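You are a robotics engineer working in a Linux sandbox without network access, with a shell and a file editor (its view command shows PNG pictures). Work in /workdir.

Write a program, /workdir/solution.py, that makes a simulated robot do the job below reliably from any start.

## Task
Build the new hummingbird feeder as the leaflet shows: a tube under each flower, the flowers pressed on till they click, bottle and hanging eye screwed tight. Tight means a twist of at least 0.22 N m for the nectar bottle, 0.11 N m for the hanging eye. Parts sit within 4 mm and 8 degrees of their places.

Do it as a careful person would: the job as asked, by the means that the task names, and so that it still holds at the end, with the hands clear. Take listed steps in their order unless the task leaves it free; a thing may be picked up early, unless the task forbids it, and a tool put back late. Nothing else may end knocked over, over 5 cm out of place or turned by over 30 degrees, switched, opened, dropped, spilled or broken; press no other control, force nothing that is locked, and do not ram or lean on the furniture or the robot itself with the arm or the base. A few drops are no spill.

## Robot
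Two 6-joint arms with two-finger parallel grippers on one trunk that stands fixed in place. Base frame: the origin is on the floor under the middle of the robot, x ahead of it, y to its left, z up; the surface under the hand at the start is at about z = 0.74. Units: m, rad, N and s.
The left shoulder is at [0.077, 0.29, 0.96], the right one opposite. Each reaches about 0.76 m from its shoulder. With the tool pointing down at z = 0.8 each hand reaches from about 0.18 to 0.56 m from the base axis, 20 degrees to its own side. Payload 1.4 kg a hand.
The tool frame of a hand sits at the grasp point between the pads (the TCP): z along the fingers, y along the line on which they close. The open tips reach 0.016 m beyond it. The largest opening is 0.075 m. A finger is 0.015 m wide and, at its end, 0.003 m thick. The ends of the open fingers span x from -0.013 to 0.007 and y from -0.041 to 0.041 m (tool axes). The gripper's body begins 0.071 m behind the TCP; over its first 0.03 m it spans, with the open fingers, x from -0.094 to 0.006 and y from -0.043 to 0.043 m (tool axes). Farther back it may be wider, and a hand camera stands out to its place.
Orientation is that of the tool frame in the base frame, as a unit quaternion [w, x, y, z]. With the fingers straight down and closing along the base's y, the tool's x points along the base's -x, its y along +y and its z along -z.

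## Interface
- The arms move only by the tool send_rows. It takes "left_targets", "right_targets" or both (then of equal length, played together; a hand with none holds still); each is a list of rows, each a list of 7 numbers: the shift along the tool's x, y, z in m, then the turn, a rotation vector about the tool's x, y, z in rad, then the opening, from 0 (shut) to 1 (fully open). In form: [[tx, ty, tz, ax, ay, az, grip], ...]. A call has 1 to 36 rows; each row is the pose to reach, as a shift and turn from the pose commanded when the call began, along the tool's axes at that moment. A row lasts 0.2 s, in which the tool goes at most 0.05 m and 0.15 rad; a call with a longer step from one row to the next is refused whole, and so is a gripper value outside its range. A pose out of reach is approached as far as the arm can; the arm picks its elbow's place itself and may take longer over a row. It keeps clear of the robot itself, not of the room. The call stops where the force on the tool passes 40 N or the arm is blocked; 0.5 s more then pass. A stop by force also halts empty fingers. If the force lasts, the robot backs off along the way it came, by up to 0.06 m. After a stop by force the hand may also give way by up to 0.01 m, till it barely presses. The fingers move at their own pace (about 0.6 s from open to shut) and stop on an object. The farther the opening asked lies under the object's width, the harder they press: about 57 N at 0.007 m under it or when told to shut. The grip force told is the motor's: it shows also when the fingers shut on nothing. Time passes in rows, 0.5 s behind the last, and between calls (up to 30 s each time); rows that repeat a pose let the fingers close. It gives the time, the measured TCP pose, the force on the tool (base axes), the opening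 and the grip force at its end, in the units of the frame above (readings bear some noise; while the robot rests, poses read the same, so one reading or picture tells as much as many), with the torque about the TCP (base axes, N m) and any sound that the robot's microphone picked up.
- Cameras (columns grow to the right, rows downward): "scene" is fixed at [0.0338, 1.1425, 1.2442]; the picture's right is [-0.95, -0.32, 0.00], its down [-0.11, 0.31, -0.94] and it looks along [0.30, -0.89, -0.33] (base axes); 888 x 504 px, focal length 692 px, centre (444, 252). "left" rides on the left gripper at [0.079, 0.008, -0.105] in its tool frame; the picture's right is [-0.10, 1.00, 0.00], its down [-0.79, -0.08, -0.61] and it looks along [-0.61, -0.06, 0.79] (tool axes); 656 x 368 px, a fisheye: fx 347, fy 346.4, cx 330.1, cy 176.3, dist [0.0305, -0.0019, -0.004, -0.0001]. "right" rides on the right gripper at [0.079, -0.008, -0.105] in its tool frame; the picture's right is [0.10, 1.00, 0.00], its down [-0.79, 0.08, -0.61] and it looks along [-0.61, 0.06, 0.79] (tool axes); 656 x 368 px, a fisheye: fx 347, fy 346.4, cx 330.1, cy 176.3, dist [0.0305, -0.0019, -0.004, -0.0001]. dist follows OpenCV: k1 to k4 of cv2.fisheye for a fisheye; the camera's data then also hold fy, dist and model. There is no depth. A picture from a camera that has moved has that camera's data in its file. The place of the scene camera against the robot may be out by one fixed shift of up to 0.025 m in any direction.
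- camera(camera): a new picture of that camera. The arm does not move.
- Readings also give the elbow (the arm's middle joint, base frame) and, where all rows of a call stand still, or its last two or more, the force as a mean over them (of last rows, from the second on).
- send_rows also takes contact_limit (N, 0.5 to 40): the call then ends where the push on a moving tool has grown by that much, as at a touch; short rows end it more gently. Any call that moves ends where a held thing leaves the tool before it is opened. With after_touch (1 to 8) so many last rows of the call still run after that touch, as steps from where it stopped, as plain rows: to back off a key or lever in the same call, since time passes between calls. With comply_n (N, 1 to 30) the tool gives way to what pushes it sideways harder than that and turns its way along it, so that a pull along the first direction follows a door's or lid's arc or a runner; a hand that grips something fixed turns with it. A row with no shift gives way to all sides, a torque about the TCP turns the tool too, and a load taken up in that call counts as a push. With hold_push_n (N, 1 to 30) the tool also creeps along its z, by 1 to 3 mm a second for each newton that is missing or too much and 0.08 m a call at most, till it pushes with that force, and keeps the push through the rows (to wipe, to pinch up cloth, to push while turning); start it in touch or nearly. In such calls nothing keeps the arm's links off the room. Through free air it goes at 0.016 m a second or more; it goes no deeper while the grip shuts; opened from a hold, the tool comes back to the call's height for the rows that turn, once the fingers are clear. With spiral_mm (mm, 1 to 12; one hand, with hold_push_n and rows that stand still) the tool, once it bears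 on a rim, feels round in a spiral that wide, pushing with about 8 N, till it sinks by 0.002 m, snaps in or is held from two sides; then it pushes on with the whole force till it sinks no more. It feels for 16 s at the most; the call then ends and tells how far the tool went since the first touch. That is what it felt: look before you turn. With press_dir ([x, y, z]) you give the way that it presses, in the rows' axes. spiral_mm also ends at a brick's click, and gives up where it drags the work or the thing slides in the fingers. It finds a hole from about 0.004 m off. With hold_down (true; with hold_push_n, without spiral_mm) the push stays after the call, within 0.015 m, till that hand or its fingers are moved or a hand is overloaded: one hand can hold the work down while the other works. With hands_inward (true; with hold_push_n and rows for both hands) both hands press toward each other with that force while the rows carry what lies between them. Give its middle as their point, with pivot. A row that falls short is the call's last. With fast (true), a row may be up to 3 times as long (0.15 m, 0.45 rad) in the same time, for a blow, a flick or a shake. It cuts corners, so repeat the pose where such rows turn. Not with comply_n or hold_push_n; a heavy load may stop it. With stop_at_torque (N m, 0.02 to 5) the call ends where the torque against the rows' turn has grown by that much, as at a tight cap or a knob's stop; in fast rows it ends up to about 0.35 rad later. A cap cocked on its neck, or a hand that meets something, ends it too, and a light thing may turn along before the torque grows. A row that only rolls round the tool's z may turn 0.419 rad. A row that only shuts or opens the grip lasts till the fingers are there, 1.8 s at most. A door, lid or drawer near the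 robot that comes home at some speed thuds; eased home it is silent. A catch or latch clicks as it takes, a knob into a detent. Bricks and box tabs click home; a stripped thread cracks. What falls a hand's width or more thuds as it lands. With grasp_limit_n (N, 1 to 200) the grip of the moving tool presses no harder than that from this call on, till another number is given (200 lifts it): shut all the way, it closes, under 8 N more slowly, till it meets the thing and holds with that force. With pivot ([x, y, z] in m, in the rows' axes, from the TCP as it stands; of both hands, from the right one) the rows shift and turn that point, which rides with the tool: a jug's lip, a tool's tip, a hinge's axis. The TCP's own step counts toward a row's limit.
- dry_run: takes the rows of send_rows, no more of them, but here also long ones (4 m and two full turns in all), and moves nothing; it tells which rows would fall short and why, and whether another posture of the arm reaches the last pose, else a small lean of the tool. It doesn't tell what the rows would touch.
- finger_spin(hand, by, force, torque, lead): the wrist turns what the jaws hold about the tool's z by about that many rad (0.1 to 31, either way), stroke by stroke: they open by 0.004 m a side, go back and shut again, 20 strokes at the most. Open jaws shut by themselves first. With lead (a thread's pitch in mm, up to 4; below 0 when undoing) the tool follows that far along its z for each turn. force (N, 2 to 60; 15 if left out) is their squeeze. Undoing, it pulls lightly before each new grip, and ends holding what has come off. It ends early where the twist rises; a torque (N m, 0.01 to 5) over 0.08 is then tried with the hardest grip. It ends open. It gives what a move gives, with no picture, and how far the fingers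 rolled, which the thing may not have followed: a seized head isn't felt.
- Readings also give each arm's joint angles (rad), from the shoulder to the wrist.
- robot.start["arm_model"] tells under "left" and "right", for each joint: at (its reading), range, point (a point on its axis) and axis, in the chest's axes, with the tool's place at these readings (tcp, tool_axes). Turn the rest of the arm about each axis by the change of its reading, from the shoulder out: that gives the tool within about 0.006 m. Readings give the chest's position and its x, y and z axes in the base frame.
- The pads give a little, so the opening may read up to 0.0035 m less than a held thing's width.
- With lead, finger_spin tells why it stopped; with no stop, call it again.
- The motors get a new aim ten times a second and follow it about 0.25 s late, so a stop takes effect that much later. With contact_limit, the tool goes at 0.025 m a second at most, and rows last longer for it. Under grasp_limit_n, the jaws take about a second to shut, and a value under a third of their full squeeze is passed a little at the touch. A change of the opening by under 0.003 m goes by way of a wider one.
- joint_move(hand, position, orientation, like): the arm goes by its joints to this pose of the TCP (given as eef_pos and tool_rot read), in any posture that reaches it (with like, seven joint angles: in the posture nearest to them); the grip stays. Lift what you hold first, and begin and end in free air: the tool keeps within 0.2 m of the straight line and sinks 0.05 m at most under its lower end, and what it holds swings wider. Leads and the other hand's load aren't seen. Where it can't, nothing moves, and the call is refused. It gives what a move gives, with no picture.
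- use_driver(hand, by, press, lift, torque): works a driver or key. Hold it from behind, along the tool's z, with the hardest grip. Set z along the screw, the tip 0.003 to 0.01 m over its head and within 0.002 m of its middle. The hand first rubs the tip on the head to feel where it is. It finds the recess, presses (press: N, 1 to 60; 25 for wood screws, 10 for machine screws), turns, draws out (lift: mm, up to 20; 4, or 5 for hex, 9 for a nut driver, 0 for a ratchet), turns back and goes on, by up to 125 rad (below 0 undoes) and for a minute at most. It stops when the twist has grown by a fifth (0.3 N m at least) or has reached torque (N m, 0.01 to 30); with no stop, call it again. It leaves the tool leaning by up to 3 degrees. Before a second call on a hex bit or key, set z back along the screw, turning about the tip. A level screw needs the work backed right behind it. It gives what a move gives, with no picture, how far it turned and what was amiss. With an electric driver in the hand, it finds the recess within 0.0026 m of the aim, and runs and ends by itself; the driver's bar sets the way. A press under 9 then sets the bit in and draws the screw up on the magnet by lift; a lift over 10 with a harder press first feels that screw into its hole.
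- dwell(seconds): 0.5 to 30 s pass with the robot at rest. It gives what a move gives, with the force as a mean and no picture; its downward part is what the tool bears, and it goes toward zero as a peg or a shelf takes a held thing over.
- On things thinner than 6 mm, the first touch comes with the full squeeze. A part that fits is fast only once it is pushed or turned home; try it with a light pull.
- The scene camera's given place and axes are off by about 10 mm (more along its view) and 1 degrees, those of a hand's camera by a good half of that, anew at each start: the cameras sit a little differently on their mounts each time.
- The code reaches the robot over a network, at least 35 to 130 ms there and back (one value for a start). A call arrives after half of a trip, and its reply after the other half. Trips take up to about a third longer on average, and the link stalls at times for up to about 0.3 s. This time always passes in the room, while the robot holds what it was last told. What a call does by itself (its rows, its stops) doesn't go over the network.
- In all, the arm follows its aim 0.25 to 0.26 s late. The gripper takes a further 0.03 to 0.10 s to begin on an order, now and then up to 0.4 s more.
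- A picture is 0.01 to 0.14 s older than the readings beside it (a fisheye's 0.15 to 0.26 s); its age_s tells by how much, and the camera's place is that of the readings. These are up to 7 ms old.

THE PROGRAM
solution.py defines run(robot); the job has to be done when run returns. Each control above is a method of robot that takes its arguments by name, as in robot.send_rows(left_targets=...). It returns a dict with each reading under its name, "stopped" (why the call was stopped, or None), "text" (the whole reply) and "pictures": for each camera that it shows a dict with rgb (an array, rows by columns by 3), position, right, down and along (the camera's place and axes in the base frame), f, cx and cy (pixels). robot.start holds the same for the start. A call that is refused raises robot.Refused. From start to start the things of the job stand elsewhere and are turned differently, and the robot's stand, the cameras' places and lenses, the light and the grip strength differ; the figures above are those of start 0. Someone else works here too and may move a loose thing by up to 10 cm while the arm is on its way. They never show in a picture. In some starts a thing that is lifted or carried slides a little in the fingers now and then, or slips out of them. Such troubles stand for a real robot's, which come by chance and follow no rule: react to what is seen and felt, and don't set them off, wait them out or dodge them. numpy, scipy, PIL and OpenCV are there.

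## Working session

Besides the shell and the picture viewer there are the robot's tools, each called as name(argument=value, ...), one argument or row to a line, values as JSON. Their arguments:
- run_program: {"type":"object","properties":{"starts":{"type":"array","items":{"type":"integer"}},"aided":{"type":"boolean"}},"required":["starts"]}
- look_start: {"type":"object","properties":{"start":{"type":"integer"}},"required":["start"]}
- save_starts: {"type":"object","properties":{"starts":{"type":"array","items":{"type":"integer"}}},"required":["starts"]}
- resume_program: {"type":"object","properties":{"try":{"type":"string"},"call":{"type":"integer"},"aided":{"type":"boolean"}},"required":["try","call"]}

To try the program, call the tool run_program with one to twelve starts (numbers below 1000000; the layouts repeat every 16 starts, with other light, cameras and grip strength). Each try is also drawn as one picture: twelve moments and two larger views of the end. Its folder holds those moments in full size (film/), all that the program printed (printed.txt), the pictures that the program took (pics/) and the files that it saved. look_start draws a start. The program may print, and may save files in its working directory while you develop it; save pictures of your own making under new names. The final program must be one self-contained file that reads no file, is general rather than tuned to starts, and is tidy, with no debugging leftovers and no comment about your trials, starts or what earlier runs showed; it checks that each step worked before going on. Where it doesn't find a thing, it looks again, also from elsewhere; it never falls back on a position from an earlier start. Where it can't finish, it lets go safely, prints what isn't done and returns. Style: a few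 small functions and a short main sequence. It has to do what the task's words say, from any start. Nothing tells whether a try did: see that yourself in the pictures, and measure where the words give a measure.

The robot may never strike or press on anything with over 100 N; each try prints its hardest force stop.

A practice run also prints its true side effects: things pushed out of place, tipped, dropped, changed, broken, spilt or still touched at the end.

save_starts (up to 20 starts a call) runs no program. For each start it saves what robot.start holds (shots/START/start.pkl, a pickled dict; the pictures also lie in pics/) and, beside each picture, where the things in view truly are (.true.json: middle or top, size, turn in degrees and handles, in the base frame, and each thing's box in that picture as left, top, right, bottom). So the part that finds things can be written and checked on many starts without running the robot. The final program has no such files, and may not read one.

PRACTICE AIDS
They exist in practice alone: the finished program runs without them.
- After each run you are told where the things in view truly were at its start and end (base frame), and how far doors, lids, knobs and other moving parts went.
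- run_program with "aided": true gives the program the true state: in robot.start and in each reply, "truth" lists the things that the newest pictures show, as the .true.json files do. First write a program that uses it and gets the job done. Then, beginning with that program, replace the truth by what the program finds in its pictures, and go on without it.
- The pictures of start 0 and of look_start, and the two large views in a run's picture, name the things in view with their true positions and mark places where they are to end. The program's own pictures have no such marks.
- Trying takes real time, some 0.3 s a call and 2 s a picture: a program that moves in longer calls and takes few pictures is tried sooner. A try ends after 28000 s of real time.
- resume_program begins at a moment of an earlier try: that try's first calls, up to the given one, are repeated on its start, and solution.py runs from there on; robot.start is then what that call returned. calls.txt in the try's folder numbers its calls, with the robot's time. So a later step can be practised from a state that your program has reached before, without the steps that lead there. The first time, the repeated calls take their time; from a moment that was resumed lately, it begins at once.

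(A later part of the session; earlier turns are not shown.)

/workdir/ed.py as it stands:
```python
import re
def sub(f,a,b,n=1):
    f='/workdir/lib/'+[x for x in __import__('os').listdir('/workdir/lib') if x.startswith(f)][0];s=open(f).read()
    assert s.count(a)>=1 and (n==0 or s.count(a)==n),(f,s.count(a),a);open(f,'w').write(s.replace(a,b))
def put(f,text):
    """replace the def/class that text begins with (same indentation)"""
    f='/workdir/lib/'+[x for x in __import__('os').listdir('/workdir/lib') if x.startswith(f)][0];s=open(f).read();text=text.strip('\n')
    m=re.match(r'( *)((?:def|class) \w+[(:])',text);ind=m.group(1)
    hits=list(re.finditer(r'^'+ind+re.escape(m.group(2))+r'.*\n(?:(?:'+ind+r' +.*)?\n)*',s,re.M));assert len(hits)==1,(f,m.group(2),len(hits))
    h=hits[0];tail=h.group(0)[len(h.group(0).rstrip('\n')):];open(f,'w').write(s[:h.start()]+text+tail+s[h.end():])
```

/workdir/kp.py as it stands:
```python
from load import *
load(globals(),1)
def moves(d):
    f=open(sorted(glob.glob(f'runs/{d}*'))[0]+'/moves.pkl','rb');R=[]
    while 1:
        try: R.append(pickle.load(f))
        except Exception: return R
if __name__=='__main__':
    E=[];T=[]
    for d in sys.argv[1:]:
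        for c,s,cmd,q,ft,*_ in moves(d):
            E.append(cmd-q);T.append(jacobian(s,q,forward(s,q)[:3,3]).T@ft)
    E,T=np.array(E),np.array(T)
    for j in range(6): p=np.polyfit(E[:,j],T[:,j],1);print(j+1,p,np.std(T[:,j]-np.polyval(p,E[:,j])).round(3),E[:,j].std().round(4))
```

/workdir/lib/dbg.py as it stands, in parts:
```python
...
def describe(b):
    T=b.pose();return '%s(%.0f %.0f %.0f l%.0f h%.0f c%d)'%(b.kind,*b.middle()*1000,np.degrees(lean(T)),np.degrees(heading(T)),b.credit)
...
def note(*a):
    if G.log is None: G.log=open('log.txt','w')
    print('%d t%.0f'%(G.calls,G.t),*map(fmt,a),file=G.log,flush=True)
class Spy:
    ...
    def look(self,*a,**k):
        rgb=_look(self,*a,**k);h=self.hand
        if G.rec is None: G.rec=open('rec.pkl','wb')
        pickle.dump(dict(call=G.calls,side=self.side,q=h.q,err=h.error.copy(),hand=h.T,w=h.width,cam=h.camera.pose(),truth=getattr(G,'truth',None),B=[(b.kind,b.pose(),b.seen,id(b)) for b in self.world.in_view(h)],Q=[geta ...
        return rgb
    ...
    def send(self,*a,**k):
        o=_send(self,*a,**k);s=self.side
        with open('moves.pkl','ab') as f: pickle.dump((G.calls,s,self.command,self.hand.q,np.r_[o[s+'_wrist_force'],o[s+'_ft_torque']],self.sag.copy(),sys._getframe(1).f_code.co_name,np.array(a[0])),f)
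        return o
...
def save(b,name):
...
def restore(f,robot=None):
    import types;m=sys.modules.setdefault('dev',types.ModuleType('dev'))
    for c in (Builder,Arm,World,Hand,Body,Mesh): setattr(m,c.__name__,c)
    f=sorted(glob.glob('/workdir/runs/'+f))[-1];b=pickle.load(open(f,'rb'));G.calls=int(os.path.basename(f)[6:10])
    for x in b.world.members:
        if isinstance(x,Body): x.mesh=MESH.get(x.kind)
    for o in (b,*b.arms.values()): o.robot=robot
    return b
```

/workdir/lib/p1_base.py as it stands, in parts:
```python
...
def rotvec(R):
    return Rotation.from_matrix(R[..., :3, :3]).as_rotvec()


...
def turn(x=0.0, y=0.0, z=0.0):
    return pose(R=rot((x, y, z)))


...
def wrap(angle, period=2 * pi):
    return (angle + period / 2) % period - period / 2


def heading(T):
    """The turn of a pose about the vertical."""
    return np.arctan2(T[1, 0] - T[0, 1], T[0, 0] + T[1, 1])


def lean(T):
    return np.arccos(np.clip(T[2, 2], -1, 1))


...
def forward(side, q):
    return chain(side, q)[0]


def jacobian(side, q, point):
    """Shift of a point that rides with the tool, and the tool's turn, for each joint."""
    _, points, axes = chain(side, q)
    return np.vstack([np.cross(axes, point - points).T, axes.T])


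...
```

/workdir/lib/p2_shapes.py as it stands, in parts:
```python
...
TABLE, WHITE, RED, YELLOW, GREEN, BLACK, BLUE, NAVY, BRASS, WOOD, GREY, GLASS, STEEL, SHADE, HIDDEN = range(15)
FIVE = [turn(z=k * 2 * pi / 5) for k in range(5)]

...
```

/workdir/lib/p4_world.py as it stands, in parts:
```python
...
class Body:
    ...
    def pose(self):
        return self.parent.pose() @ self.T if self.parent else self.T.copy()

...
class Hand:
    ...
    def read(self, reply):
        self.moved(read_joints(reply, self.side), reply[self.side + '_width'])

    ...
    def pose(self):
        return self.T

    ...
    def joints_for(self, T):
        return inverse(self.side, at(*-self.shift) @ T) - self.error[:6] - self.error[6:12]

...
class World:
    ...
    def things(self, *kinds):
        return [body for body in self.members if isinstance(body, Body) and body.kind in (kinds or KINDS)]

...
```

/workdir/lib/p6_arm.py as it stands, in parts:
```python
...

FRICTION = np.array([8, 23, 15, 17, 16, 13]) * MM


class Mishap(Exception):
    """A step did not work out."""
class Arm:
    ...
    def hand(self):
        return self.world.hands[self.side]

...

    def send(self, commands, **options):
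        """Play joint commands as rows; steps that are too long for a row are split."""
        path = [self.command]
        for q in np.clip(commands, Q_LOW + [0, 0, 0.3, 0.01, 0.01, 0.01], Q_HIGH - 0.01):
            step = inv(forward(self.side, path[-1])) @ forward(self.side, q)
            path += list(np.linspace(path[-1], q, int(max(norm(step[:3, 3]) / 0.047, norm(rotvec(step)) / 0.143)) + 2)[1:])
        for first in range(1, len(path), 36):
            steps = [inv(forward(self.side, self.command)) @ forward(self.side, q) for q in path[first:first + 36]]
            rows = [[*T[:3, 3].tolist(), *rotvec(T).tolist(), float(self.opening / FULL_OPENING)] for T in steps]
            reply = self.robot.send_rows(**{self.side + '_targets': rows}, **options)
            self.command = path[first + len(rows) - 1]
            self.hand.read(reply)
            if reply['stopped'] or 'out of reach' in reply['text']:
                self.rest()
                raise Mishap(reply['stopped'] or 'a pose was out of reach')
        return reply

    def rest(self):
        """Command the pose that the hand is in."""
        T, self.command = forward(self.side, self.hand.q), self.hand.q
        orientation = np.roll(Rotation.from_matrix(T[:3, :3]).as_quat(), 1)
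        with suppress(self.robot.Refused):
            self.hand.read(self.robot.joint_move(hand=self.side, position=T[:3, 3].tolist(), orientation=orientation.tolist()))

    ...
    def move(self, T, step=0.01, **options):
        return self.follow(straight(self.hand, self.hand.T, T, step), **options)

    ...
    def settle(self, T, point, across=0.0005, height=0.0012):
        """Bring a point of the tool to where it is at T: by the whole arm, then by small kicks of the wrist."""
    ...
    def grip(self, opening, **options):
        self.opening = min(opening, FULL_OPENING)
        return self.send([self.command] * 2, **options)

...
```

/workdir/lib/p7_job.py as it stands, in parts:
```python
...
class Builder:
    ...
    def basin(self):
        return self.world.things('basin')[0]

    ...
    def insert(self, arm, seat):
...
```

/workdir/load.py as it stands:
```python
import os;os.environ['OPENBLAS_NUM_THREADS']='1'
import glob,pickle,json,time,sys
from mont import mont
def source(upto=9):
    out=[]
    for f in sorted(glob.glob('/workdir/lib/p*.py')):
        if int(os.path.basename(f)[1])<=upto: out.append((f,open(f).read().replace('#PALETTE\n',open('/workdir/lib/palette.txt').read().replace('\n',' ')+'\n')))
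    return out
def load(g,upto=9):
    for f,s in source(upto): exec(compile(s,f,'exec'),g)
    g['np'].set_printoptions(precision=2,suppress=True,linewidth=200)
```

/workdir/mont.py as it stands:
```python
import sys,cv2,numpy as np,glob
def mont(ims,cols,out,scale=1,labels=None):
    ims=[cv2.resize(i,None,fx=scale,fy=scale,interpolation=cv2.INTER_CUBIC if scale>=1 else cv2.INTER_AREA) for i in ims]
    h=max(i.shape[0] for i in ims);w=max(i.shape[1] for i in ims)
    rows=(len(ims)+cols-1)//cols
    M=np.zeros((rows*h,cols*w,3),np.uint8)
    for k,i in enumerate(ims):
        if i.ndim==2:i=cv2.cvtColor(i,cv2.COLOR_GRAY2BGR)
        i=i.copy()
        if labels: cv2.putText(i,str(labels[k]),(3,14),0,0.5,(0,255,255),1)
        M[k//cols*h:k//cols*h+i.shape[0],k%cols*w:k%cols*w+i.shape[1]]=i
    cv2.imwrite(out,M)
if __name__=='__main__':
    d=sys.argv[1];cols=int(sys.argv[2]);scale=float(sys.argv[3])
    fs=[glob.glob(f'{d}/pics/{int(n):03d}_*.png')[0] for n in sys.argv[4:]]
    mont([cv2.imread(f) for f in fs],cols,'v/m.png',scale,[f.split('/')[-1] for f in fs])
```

```bash
cd /workdir && python3 - <<'E'
from ed import *
sub('p6',"FRICTION = np.array([8, 23, 15, 17, 16, 13]) * MM\n","FRICTION = np.array([8, 23, 15, 17, 16, 13]) * MM\nSTIFFNESS = np.array([80, 80, 80, 40, 10, 10])\n")
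put('p6','''
    def follow(self, path, hold=2, relax=True, push=0.0, **options):
        """Go along joint angles; with push, the load's lower end also bears down with that force."""
        if path is None or np.isnan(path).any():
            raise Mishap('there is no way to that pose')
        path = np.vstack([self.hand.q, path])
        lead, commands = np.zeros(6), []
        for before, q in zip(path, path[1:]):
            lead = np.clip(lead + (q - before) / 0.0015, -1, 1)
            commands.append(q + self.sag + lead * FRICTION + self.bearing(q, push))
        return self.send(commands + commands[-1:] * hold + [commands[-1] - lead * FRICTION] * relax, **options)

    def bearing(self, q, push):
        if not push:
            return 0
        foot = forward(self.side, q + self.hand.error[:6]) @ self.load.T
        return -push * jacobian(self.side, q + self.hand.error[:6], foot[:3, 3])[2] / STIFFNESS
''')
E
cat > solution.py <<'E'
import sys;sys.path.insert(0,'/workdir')
from load import *
load(globals());exec(open('/workdir/lib/dbg.py').read())
def run(robot):
    b=restore('013*/state_*released.pkl',Spy(robot));w=b.world
    body=w.things('bottle')[0];arm=b.arms['right'];h=arm.hand
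    def rel(): return (inv(b.basin.pose())@body.pose())[:3,3]
    def tool(yaw): return at(*b.basin.pose()[:3,3])@at(z=rel()[2]+0.076)@turn(z=yaw)@turn(y=-0.2)@DOWN@at(z=-0.009)
    y0=np.arctan2(*(b.basin.pose()[:3,3]-SHOULDER['right'])[1::-1]);total=0
    for stroke in range(6):
        arm.opening=0.075
        arm.move(at(z=0.02)@tool(y0+1.6));arm.look();note('stroke',stroke,rel(),describe(b.basin));save(b,'stroke%d'%stroke)
        arm.settle(tool(y0+1.6),(0,0,0.009),0.001,0.002);arm.grip(0.06);arm.grip(0)
        body.put(h,inv(h.T)@body.pose(),IN_HAND,0.2,np.array([0,0,0.009]));arm.look()
        T0=h.T;c=at(*b.basin.pose()[:3,3])
        for k in range(8):
            a=np.linspace(k*0.4,k*0.4+0.4,6)[1:]
            o=arm.follow(h.joints_for(np.array([c@turn(z=-x)@inv(c)@T0 for x in a])),relax=False,push=10)
            note('turn %.2f'%(total+a[-1]),'lagged',wrap(a[-1]+heading(h.T@inv(T0))),'F',np.array(o['right_wrist_force'])/1000,'T',np.array(o['right_ft_torque']),rel(),lean(body.pose()),'lag',(arm.command-h.q).round(3))
        total+=3.2;arm.look()
        arm.follow([h.q],hold=0);arm.grip(0.075);body.put(b.basin,inv(b.basin.pose())@body.pose(),SEATED);arm.look()
E
```

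```text
(no output)
```

resume_program(
  try="013_start21",
  call=326,
  aided=true,
)

```text
start 21: the program crashed; ended at 470 s after 19 calls; force stops 0; side effects: none; picture: runs/014_start21/film.png
truly, at the start (base frame, m): feeder basin middle [0.39, -0.134, 0.773], turned 2.0 degrees; feeder cover middle [0.507, 0.114, 0.751], turned -106.0 degrees; feed tube middle [0.377, 0.067, 0.756], turned 147.0 degrees; feeder perch middle [0.301, -0.296, 0.765], turned -87.0 degrees; feed tube middle [0.453, 0.289, 0.756], turned 145.0 degrees; feeder perch middle [0.303, -0.342, 0.765], turned -87.0 degrees; feed tube middle [0.248, -0.075, 0.756], turned -11.0 degrees; feeder perch middle [0.306, -0.388, 0.765], turned -87.0 degrees; feed tube middle [0.369, 0.175, 0.756], turned -111.0 degrees; feeder perch middle [0.309, -0.434, 0.765], turned -87.0 degrees; feed tube middle [0.272, 0.184, 0.756], turned 70.0 degrees; feeder perch middle [0.311, -0.48, 0.765], turned -87.0 degrees; seal ring middle [0.335, 0.35, 0.743], turned -24.0 degrees; ant moat middle [0.705, 0.155, 0.753], turned 146.0 degrees; feeder flower middle [0.381, -0.378, 0.75], turned -74.0 degrees; feeder flower middle [0.561, -0.048, 0.75], turned -130.0 degrees
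truly, at the end (base frame, m): feeder basin middle [0.39, -0.134, 0.773], turned 2.0 degrees; feeder cover middle [0.393, -0.144, 0.779], turned -142.0 degrees; feeder perch middle [0.301, -0.296, 0.765], turned -87.0 degrees; feed tube middle [0.453, 0.289, 0.756], turned 145.0 degrees; feeder perch middle [0.304, -0.342, 0.765], turned -87.0 degrees; feed tube middle [0.248, -0.075, 0.756], turned -11.0 degrees; feeder perch middle [0.454, -0.223, 0.767], turned -52.0 degrees; feed tube middle [0.343, -0.128, 0.767], turned -166.0 degrees; feeder perch middle [0.309, -0.434, 0.765], turned -87.0 degrees; feed tube middle [0.272, 0.184, 0.756], turned 70.0 degrees; feeder perch middle [0.311, -0.48, 0.765], turned -87.0 degrees; seal ring middle [0.389, -0.14, 0.793], turned -94.0 degrees; ant moat middle [0.705, 0.155, 0.753], turned 146.0 degrees; feeder flower middle [0.381, -0.378, 0.75], turned -74.0 degrees; feeder flower middle [0.561, -0.048, 0.75], turned -130.0 degrees; feeder flower middle [0.237, -0.503, 0.75], turned -60.0 degrees
Traceback (most recent call last):
  File "solution.py", line 12, in run
    arm.move(at(z=0.02)@tool(y0+1.6));arm.look();note('stroke',stroke,rel(),describe(b.basin));save(b,'stroke%d'%stroke)
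    ~~~~~~~~^^^^^^^^^^^^^^^^^^^^^^^^^
  File "/workdir/lib/p6_arm.py", line 69, in move
    return self.follow(straight(self.hand, self.hand.T, T, step), **options)
           ~~~~~~~~~~~^^^^^^^^^^^^^^^^^^^^^^^^^^^^^^^^^^^^^^^^^^^^^^^^^^^^^^
  File "/workdir/lib/p6_arm.py", line 60, in follow
    return self.send(commands + commands[-1:] * hold + [commands[-1] - lead * FRICTION] * relax, **options)
           ~~~~~~~~~^^^^^^^^^^^^^^^^^^^^^^^^^^^^^^^^^^^^^^^^^^^^^^^^^^^^^^^^^^^^^^^^^^^^^^^^^^^^^^^^^^^^^^^
  File "<string>", line 44, in send
  File "/workdir/lib/p6_arm.py", line 36, in send
    reply = self.robot.send_rows(**{self.side + '_targets': rows}, **options)
  File "<string>", line 27, in call
Refused: row 18 steps farther than a row can; nothing moved
```

```bash
cd /workdir; cat runs/014*/log.txt | sed 's/\.0\b//g'
```

```text
328 t447 stroke 0 [0 0.1 60.7] basin(390 -142 773 l0 h20 c2)
333 t454 turn 0.40 lagged -5.7 F [7.1 1.7 10.7] T [-40 920 70] [-1 -0.8 60.3] 11 lag [0 20 40 -14 6 14]
334 t456 turn 0.80 lagged 0.1 F [5.2 2.2 7.8] T [-190 920 90] [-1 -1.7 60.6] 13.6 lag [-4 25 36 -12 10 17]
335 t458 turn 1.20 lagged -5.5 F [4.1 0.6 11.5] T [140 450 100] [-0.4 -1.7 59.9] 10.9 lag [-3 35 43 -16 12 12]
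336 t460 turn 1.60 lagged 1.4 F [2 0.4 9.1] T [140 380 80] [0.4 -1.9 60] 18.3 lag [-2 34 28 -6 18 20]
337 t462 turn 2.00 lagged 1.3 F [-4.7 -2.2 8.7] T [420 -430 60] [-0.2 -2.5 59.6] 12.4 lag [-2 62 14 18 19 20]
338 t464 turn 2.40 lagged -3 F [-5 -3.7 9.3] T [570 -640 60] [-0.5 -2.6 59.6] 13 lag [-1 63 12 19 22 17]
339 t466 turn 2.80 lagged -6.3 F [-6.6 -4 7.3] T [750 -930 70] [-1 -2.6 59.4] 16.1 lag [-2 62 13 15 23 13]
340 t468 turn 3.20 lagged -5.8 F [-6.2 -2.8 7.3] T [560 -1070 70] [-1.3 -1.6 60.1] 21.4 lag [-0 59 21 6 23 10]
```

```bash
cd /workdir && python3 - <<'E'
from kp import *
p=None
for c,s,cmd,q,ft,sag,n,C in moves('014')[0:]:
    v=np.sign(C[-3]-C[-4]).astype(int) if len(C)>4 else ''
    print(c,n[:4],v,'lag',((cmd-q)*1000).round().astype(int),'tau',jacobian(s,q,forward(s,q)[:3,3]).T@ft,'sag',(sag*1000).round());p=q
E
python3 view.py 014 3 1.1 100 0 560 300 -- 328 332 341
```

```text
327 foll [0 0 0 0 0 0] lag [ 0 -2 -4 -3 -3 -1] tau [-0.08 -0.   -0.04 -0.03  0.04  0.01] sag [ 0. -2. -3. -0.  1.  0.]
329 foll [0 0 0 0 0 0] lag [  2   4 -10   9  -1   0] tau [-0.03  0.2   0.25  0.1   0.01  0.04] sag [ 0. -2. -3. -0.  1.  0.]
330 grip  lag [  2   5 -11   9  -1   0] tau [-0.31  0.23  0.34  0.14  0.16  0.01] sag [ 0. -1. -5.  2.  1.  0.]
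331 grip  lag [  1   4 -11   6  -1  -2] tau [-0.03 -0.22 -0.32 -0.43 -0.02 -0.09] sag [ 0. -1. -5.  2.  1.  0.]
333 foll [-1 -1  1 -1  1  1] lag [  0  20  40 -14   6  14] tau [-0.42 -3.32 -3.81 -0.72 -0.04 -0.17] sag [ 0. -1. -5.  2.  1.  0.]
334 foll [-1 -1  1 -1  1  1] lag [ -4  25  36 -12  10  17] tau [ 0.04 -2.16 -2.64 -0.35 -0.17 -0.08] sag [ 0. -1. -5.  2.  1.  0.]
335 foll [-1 -1  1 -1  1  1] lag [ -3  35  43 -16  12  12] tau [-0.32 -3.87 -3.53 -0.46 -0.15 -0.11] sag [ 0. -1. -5.  2.  1.  0.]
336 foll [-1  1 -1 -1  1  1] lag [-2 34 28 -6 18 20] tau [-0.09 -2.97 -2.44 -0.09 -0.27 -0.04] sag [ 0. -1. -5.  2.  1.  0.]
337 foll [-1  1 -1  1  1  1] lag [-2 62 14 18 19 20] tau [ 0.05 -3.15 -0.93  0.81 -0.28 -0.11] sag [ 0. -1. -5.  2.  1.  0.]
338 foll [-1  1 -1  1  1  1] lag [-1 63 12 19 22 17] tau [-0.41 -3.56 -1.05  0.78 -0.16 -0.2 ] sag [ 0. -1. -5.  2.  1.  0.]
339 foll [-1  1 -1  1  1  1] lag [-2 62 13 15 23 13] tau [-0.26 -3.09 -0.43  0.82 -0.24 -0.23] sag [ 0. -1. -5.  2.  1.  0.]
340 foll [-1  1 -1  1  1  1] lag [ 0 59 21  6 23 10] tau [ 0.08 -3.22 -0.75  0.58 -0.16 -0.19] sag [ 0. -1. -5.  2.  1.  0.]
342 foll  lag [ 1  0 -3  1  4 -1] tau [-0.18  0.5   1.3   0.49  0.08 -0.09] sag [ 0. -1. -5.  2.  1.  0.]
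343 grip  lag [ 1  2 -5  3  4  0] tau [ 0.19  0.36  0.61  0.35 -0.04 -0.05] sag [ 0. -1. -5.  2.  1.  0.]
```

View /workdir/v/m.png

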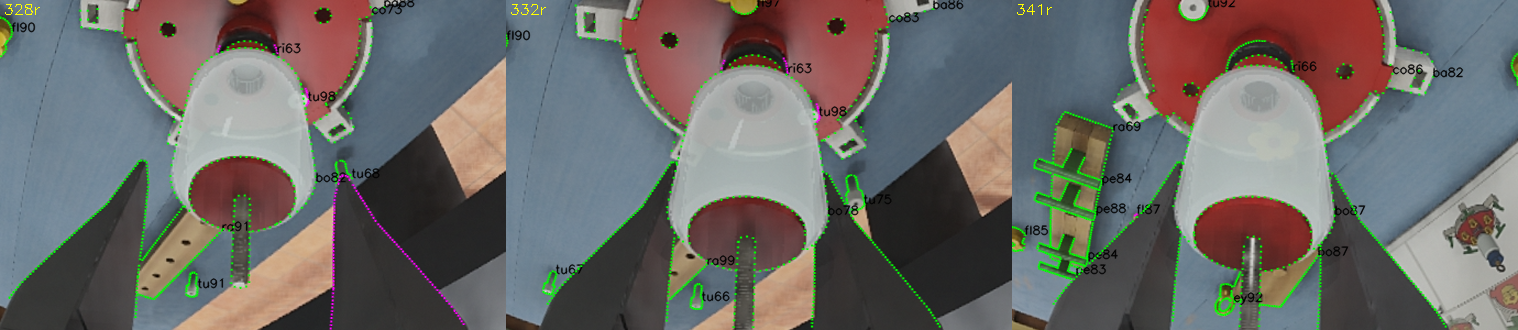

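```bash
cd /workdir && python3 - <<'E'
from ed import *
put('p6','''
    def send(self, commands, **options):
        """Play joint commands as rows; steps that are too long for a row are split."""
        path = [self.command]
        for q in np.clip(commands, Q_LOW + [0, 0, 0.3, 0.01, 0.01, 0.01], Q_HIGH - 0.01):
            step = inv(forward(self.side, path[-1])) @ forward(self.side, q)
            rows = max(norm(step[:3, 3]) / 0.045, norm(rotvec(step)) / 0.14, abs(q - path[-1]).max() / 0.2)
            path += list(np.linspace(path[-1], q, int(rows) + 2)[1:])
        for first in range(1, len(path), 36):
            steps = [inv(forward(self.side, self.command)) @ forward(self.side, q) for q in path[first:first + 36]]
            rows = [[*T[:3, 3].tolist(), *rotvec(T).tolist(), float(self.opening / FULL_OPENING)] for T in steps]
            reply = self.robot.send_rows(**{self.side + '_targets': rows}, **options)
            self.command = path[first + len(rows) - 1]
            self.hand.read(reply)
            if reply['stopped'] or 'out of reach' in reply['text']:
                self.rest()
                raise Mishap(reply['stopped'] or 'a pose was out of reach')
        return reply
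''')
s=open('solution.py').read()
s=s.replace("SEATED);arm.look()\n","SEATED);arm.look()\n        arm.follow(h.joints_for(np.array([at(z=0.02)@tool(y0+x) for x in np.linspace(-1.6,1.6,28)])))\n")
s=s.replace("note('turn %.2f'%(total+a[-1]),'lagged',wrap(a[-1]+heading(h.T@inv(T0))),'F',np.array(o['right_wrist_force'])/1000,'T',np.array(o['right_ft_torque']),rel(),lean(body.pose()),'lag',(arm.command-h.q).round(3))","note('%.1f'%(total+a[-1]),'lag',wrap(a[-1]+heading(h.T@inv(T0))),'Tz',o['right_ft_torque'][2],'z',rel()[2],(arm.command-h.q).round(3)[[0,4,5]])")
s=s.replace('range(6)','range(5)')
open('solution.py','w').write(s)
E
```

```text
(no output)
```

resume_program(
  try="013_start21",
  call=326,
  aided=true,
)

```text
start 21: the program ran to its end; ended at 608 s after 104 calls; force stops 0; side effects: none; picture: runs/015_start21/film.png
truly, at the start (base frame, m): feeder basin middle [0.39, -0.134, 0.773], turned 2.0 degrees; feeder cover middle [0.507, 0.114, 0.751], turned -106.0 degrees; feed tube middle [0.377, 0.067, 0.756], turned 147.0 degrees; feeder perch middle [0.301, -0.296, 0.765], turned -87.0 degrees; feed tube middle [0.453, 0.289, 0.756], turned 145.0 degrees; feeder perch middle [0.303, -0.342, 0.765], turned -87.0 degrees; feed tube middle [0.248, -0.075, 0.756], turned -11.0 degrees; feeder perch middle [0.306, -0.388, 0.765], turned -87.0 degrees; feed tube middle [0.369, 0.175, 0.756], turned -111.0 degrees; feeder perch middle [0.309, -0.434, 0.765], turned -87.0 degrees; feed tube middle [0.272, 0.184, 0.756], turned 70.0 degrees; feeder perch middle [0.311, -0.48, 0.765], turned -87.0 degrees; seal ring middle [0.335, 0.35, 0.743], turned -24.0 degrees; ant moat middle [0.705, 0.155, 0.753], turned 146.0 degrees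; feeder flower middle [0.381, -0.378, 0.75], turned -74.0 degrees; feeder flower middle [0.561, -0.048, 0.75], turned -130.0 degrees
truly, at the end (base frame, m): feeder basin middle [0.39, -0.133, 0.773], turned 2.0 degrees; feeder cover middle [0.393, -0.144, 0.779], turned -142.0 degrees; feeder perch middle [0.301, -0.296, 0.765], turned -87.0 degrees; feed tube middle [0.453, 0.289, 0.756], turned 145.0 degrees; feeder perch middle [0.304, -0.342, 0.765], turned -87.0 degrees; feed tube middle [0.248, -0.075, 0.756], turned -11.0 degrees; feeder perch middle [0.454, -0.223, 0.767], turned -52.0 degrees; feed tube middle [0.342, -0.128, 0.767], turned -150.0 degrees; feeder perch middle [0.309, -0.434, 0.765], turned -87.0 degrees; feed tube middle [0.272, 0.184, 0.756], turned 70.0 degrees; feeder perch middle [0.311, -0.48, 0.765], turned -87.0 degrees; seal ring middle [0.389, -0.14, 0.793], turned -94.0 degrees; ant moat middle [0.705, 0.155, 0.753], turned 146.0 degrees; feeder flower middle [0.381, -0.378, 0.75], turned -74.0 degrees; feeder flower middle [0.561, -0.048, 0.75], turned -130.0 degrees; feeder flower middle [0.237, -0.503, 0.75], turned -60.0 degrees
```

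```bash
cd /workdir; cat runs/015*/log.txt | sed 's/\.0\b//g; s/ t[0-9]*//'
```

```text
328 stroke 0 [-0 0.1 60.7] basin(390 -142 773 l0 h20 c2)
333 0.4 lag -6.8 Tz 90 z 59.9 [-0 8 14]
334 0.8 lag -6.6 Tz 80 z 59.8 [-2 11 12]
335 1.2 lag -4 Tz 80 z 59.8 [-2 15 14]
336 1.6 lag -4.6 Tz 100 z 59.7 [-2 17 13]
337 2 lag 0.5 Tz 90 z 59.6 [-2 19 19]
338 2.4 lag -4.1 Tz 60 z 59.3 [-1 23 16]
339 2.8 lag -6.1 Tz 70 z 59.3 [-0 24 15]
340 3.2 lag -6.3 Tz 50 z 59.5 [1 24 9]
347 stroke 1 [-0.1 0.2 59.7] basin(390 -142 773 l0 h20 c2)
353 3.6 lag -9.3 Tz 90 z 59.3 [-3 11 11]
354 4 lag -7.2 Tz 100 z 58.9 [-3 14 9]
355 4.4 lag -2.9 Tz 130 z 59 [-3 17 14]
356 4.8 lag 1.1 Tz 70 z 58.6 [-4 18 18]
357 5.2 lag 2.7 Tz 40 z 58.7 [-4 17 20]
358 5.6 lag -4.7 Tz 20 z 58.4 [-1 22 15]
359 6 lag -0.8 Tz 40 z 58.2 [2 23 18]
360 6.4 lag -2 Tz 50 z 57.9 [8 24 12]
367 stroke 2 [-0 0 58.8] basin(390 -142 773 l0 h20 c2)
374 6.8 lag -5.6 Tz 100 z 58.2 [-2 10 14]
375 7.2 lag -0.1 Tz 60 z 58.2 [-2 15 18]
376 7.6 lag -5.4 Tz 80 z 58 [-3 14 12]
377 8 lag 2.1 Tz 70 z 57.8 [-3 17 20]
378 8.4 lag -4.5 Tz 90 z 57.6 [-3 17 13]
379 8.8 lag -3.9 Tz 10 z 57.5 [-2 20 15]
380 9.2 lag -5.5 Tz 40 z 57.1 [-1 20 13]
381 9.6 lag -2.6 Tz 90 z 56.9 [3 19 9]
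388 stroke 3 [-0.1 0.1 57.6] basin(390 -141 773 l0 h20 c2)
394 10 lag -3.2 Tz 100 z 57.5 [-2 9 16]
395 10.4 lag 0.3 Tz 50 z 57.3 [-3 11 17]
396 10.8 lag -1.8 Tz 60 z 57.3 [-4 12 15]
397 11.2 lag -1.1 Tz 60 z 56.8 [-4 13 16]
398 11.6 lag -0.6 Tz 50 z 56.6 [-5 14 16]
399 12 lag -2.3 Tz 60 z 56.6 [-4 14 15]
400 12.4 lag -6.3 Tz 100 z 56.4 [-2 15 11]
401 12.8 lag -1.4 Tz 10 z 56.2 [2 14 11]
408 stroke 4 [-0.1 0 56.7] basin(389 -141 773 l0 h20 c2)
418 13.2 lag -2 Tz 80 z 56 [-1 9 13]
419 13.6 lag 1.9 Tz 110 z 55.9 [-6 14 17]
420 14 lag -0.7 Tz 100 z 55.9 [-5 14 16]
421 14.4 lag 3.2 Tz 80 z 55.4 [-6 15 19]
422 14.8 lag -2.4 Tz 70 z 55.3 [-4 17 15]
423 15.2 lag -2.4 Tz 70 z 55.2 [-3 19 16]
424 15.6 lag 0.1 Tz 70 z 55.1 [-2 19 19]
425 16 lag -5.1 Tz 10 z 55 [2 18 9]
```

```bash
cd /workdir && python3 - <<'E'
s=open('solution.py').read()
s=s.replace("013*/state_*released.pkl","015*/state_*stroke4.pkl").replace('total=0','total=12.8;hard=0').replace('range(5)','range(4,12)')
s=s.replace("            note('%.1f'%","""            hard+=wrap(a[-1]+heading(h.T@inv(T0)))>0.025
            if hard>7: arm.look();note(describe(b.basin));return
            if k==7 or wrap(a[-1]+heading(h.T@inv(T0)))>0.005 or hard: note('%.1f'%""")
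open('solution.py','w').write(s)
E
```

```text
(no output)
```

resume_program(
  try="015_start21",
  call=408,
  aided=true,
)

```text
start 21: the program ran to its end; ended at 658 s after 54 calls; force stops 0; side effects: hf bottle is still touched; picture: runs/016_start21/film.png
truly, at the start (base frame, m): feeder basin middle [0.39, -0.134, 0.773], turned 2.0 degrees; feeder cover middle [0.507, 0.114, 0.751], turned -106.0 degrees; feed tube middle [0.377, 0.067, 0.756], turned 147.0 degrees; feeder perch middle [0.301, -0.296, 0.765], turned -87.0 degrees; feed tube middle [0.453, 0.289, 0.756], turned 145.0 degrees; feeder perch middle [0.303, -0.342, 0.765], turned -87.0 degrees; feed tube middle [0.248, -0.075, 0.756], turned -11.0 degrees; feeder perch middle [0.306, -0.388, 0.765], turned -87.0 degrees; feed tube middle [0.369, 0.175, 0.756], turned -111.0 degrees; feeder perch middle [0.309, -0.434, 0.765], turned -87.0 degrees; feed tube middle [0.272, 0.184, 0.756], turned 70.0 degrees; feeder perch middle [0.311, -0.48, 0.765], turned -87.0 degrees; seal ring middle [0.335, 0.35, 0.743], turned -24.0 degrees; ant moat middle [0.705, 0.155, 0.753], turned 146.0 degrees; feeder flower middle [0.381, -0.378, 0.75], turned -74.0 degrees; feeder flower middle [0.561, -0.048, 0.75], turned -130.0 degrees
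truly, at the end (base frame, m): feeder basin middle [0.386, -0.128, 0.773], turned -132.0 degrees; feeder cover middle [0.376, -0.123, 0.779], turned 84.0 degrees; feeder perch middle [0.301, -0.296, 0.765], turned -87.0 degrees; feed tube middle [0.453, 0.289, 0.756], turned 145.0 degrees; feeder perch middle [0.304, -0.342, 0.765], turned -87.0 degrees; feed tube middle [0.248, -0.075, 0.756], turned -11.0 degrees; feeder perch middle [0.277, -0.111, 0.767], turned 175.0 degrees; feed tube middle [0.424, -0.097, 0.767], turned 75.0 degrees; feeder perch middle [0.309, -0.434, 0.765], turned -87.0 degrees; feed tube middle [0.272, 0.184, 0.756], turned 70.0 degrees; feeder perch middle [0.311, -0.48, 0.765], turned -87.0 degrees; seal ring middle [0.382, -0.123, 0.793], turned 132.0 degrees; ant moat middle [0.705, 0.155, 0.753], turned 146.0 degrees; feeder flower middle [0.381, -0.378, 0.75], turned -74.0 degrees; feeder flower middle [0.561, -0.048, 0.75], turned -130.0 degrees; feeder flower middle [0.237, -0.503, 0.75], turned -60.0 degrees
```

```bash
cd /workdir; cat runs/016*/log.txt | sed 's/\.0\b//g; s/ t[0-9]*//'
```

```text
410 stroke 4 [-0.1 0.2 56.7] basin(389 -141 773 l0 h20 c2)
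423 16 lag -2.3 Tz 60 z 54.9 [1 13 7]
430 stroke 5 [-0.1 0.1 55.8] basin(389 -141 773 l0 h19 c2)
443 19.2 lag 57.8 Tz 620 z 54.3 [-6 21 67]
450 stroke 6 [-0 -0.1 54.7] basin(388 -135 773 l0 h16 c2)
455 19.6 lag 113.7 Tz 1240 z 54.4 [-2 6 129]
456 20 lag 131 Tz 1310 z 54.1 [-13 11 142]
457 20.4 lag 150.7 Tz 1440 z 53.7 [-15 25 158]
458 20.8 lag 147.2 Tz 1400 z 53.9 [-18 36 148]
459 21.2 lag 141.4 Tz 1260 z 53.5 [-20 47 140]
460 21.6 lag 144.7 Tz 1290 z 53.4 [-23 59 140]
462 basin(388 -136 773 l0 h16 c1)
```

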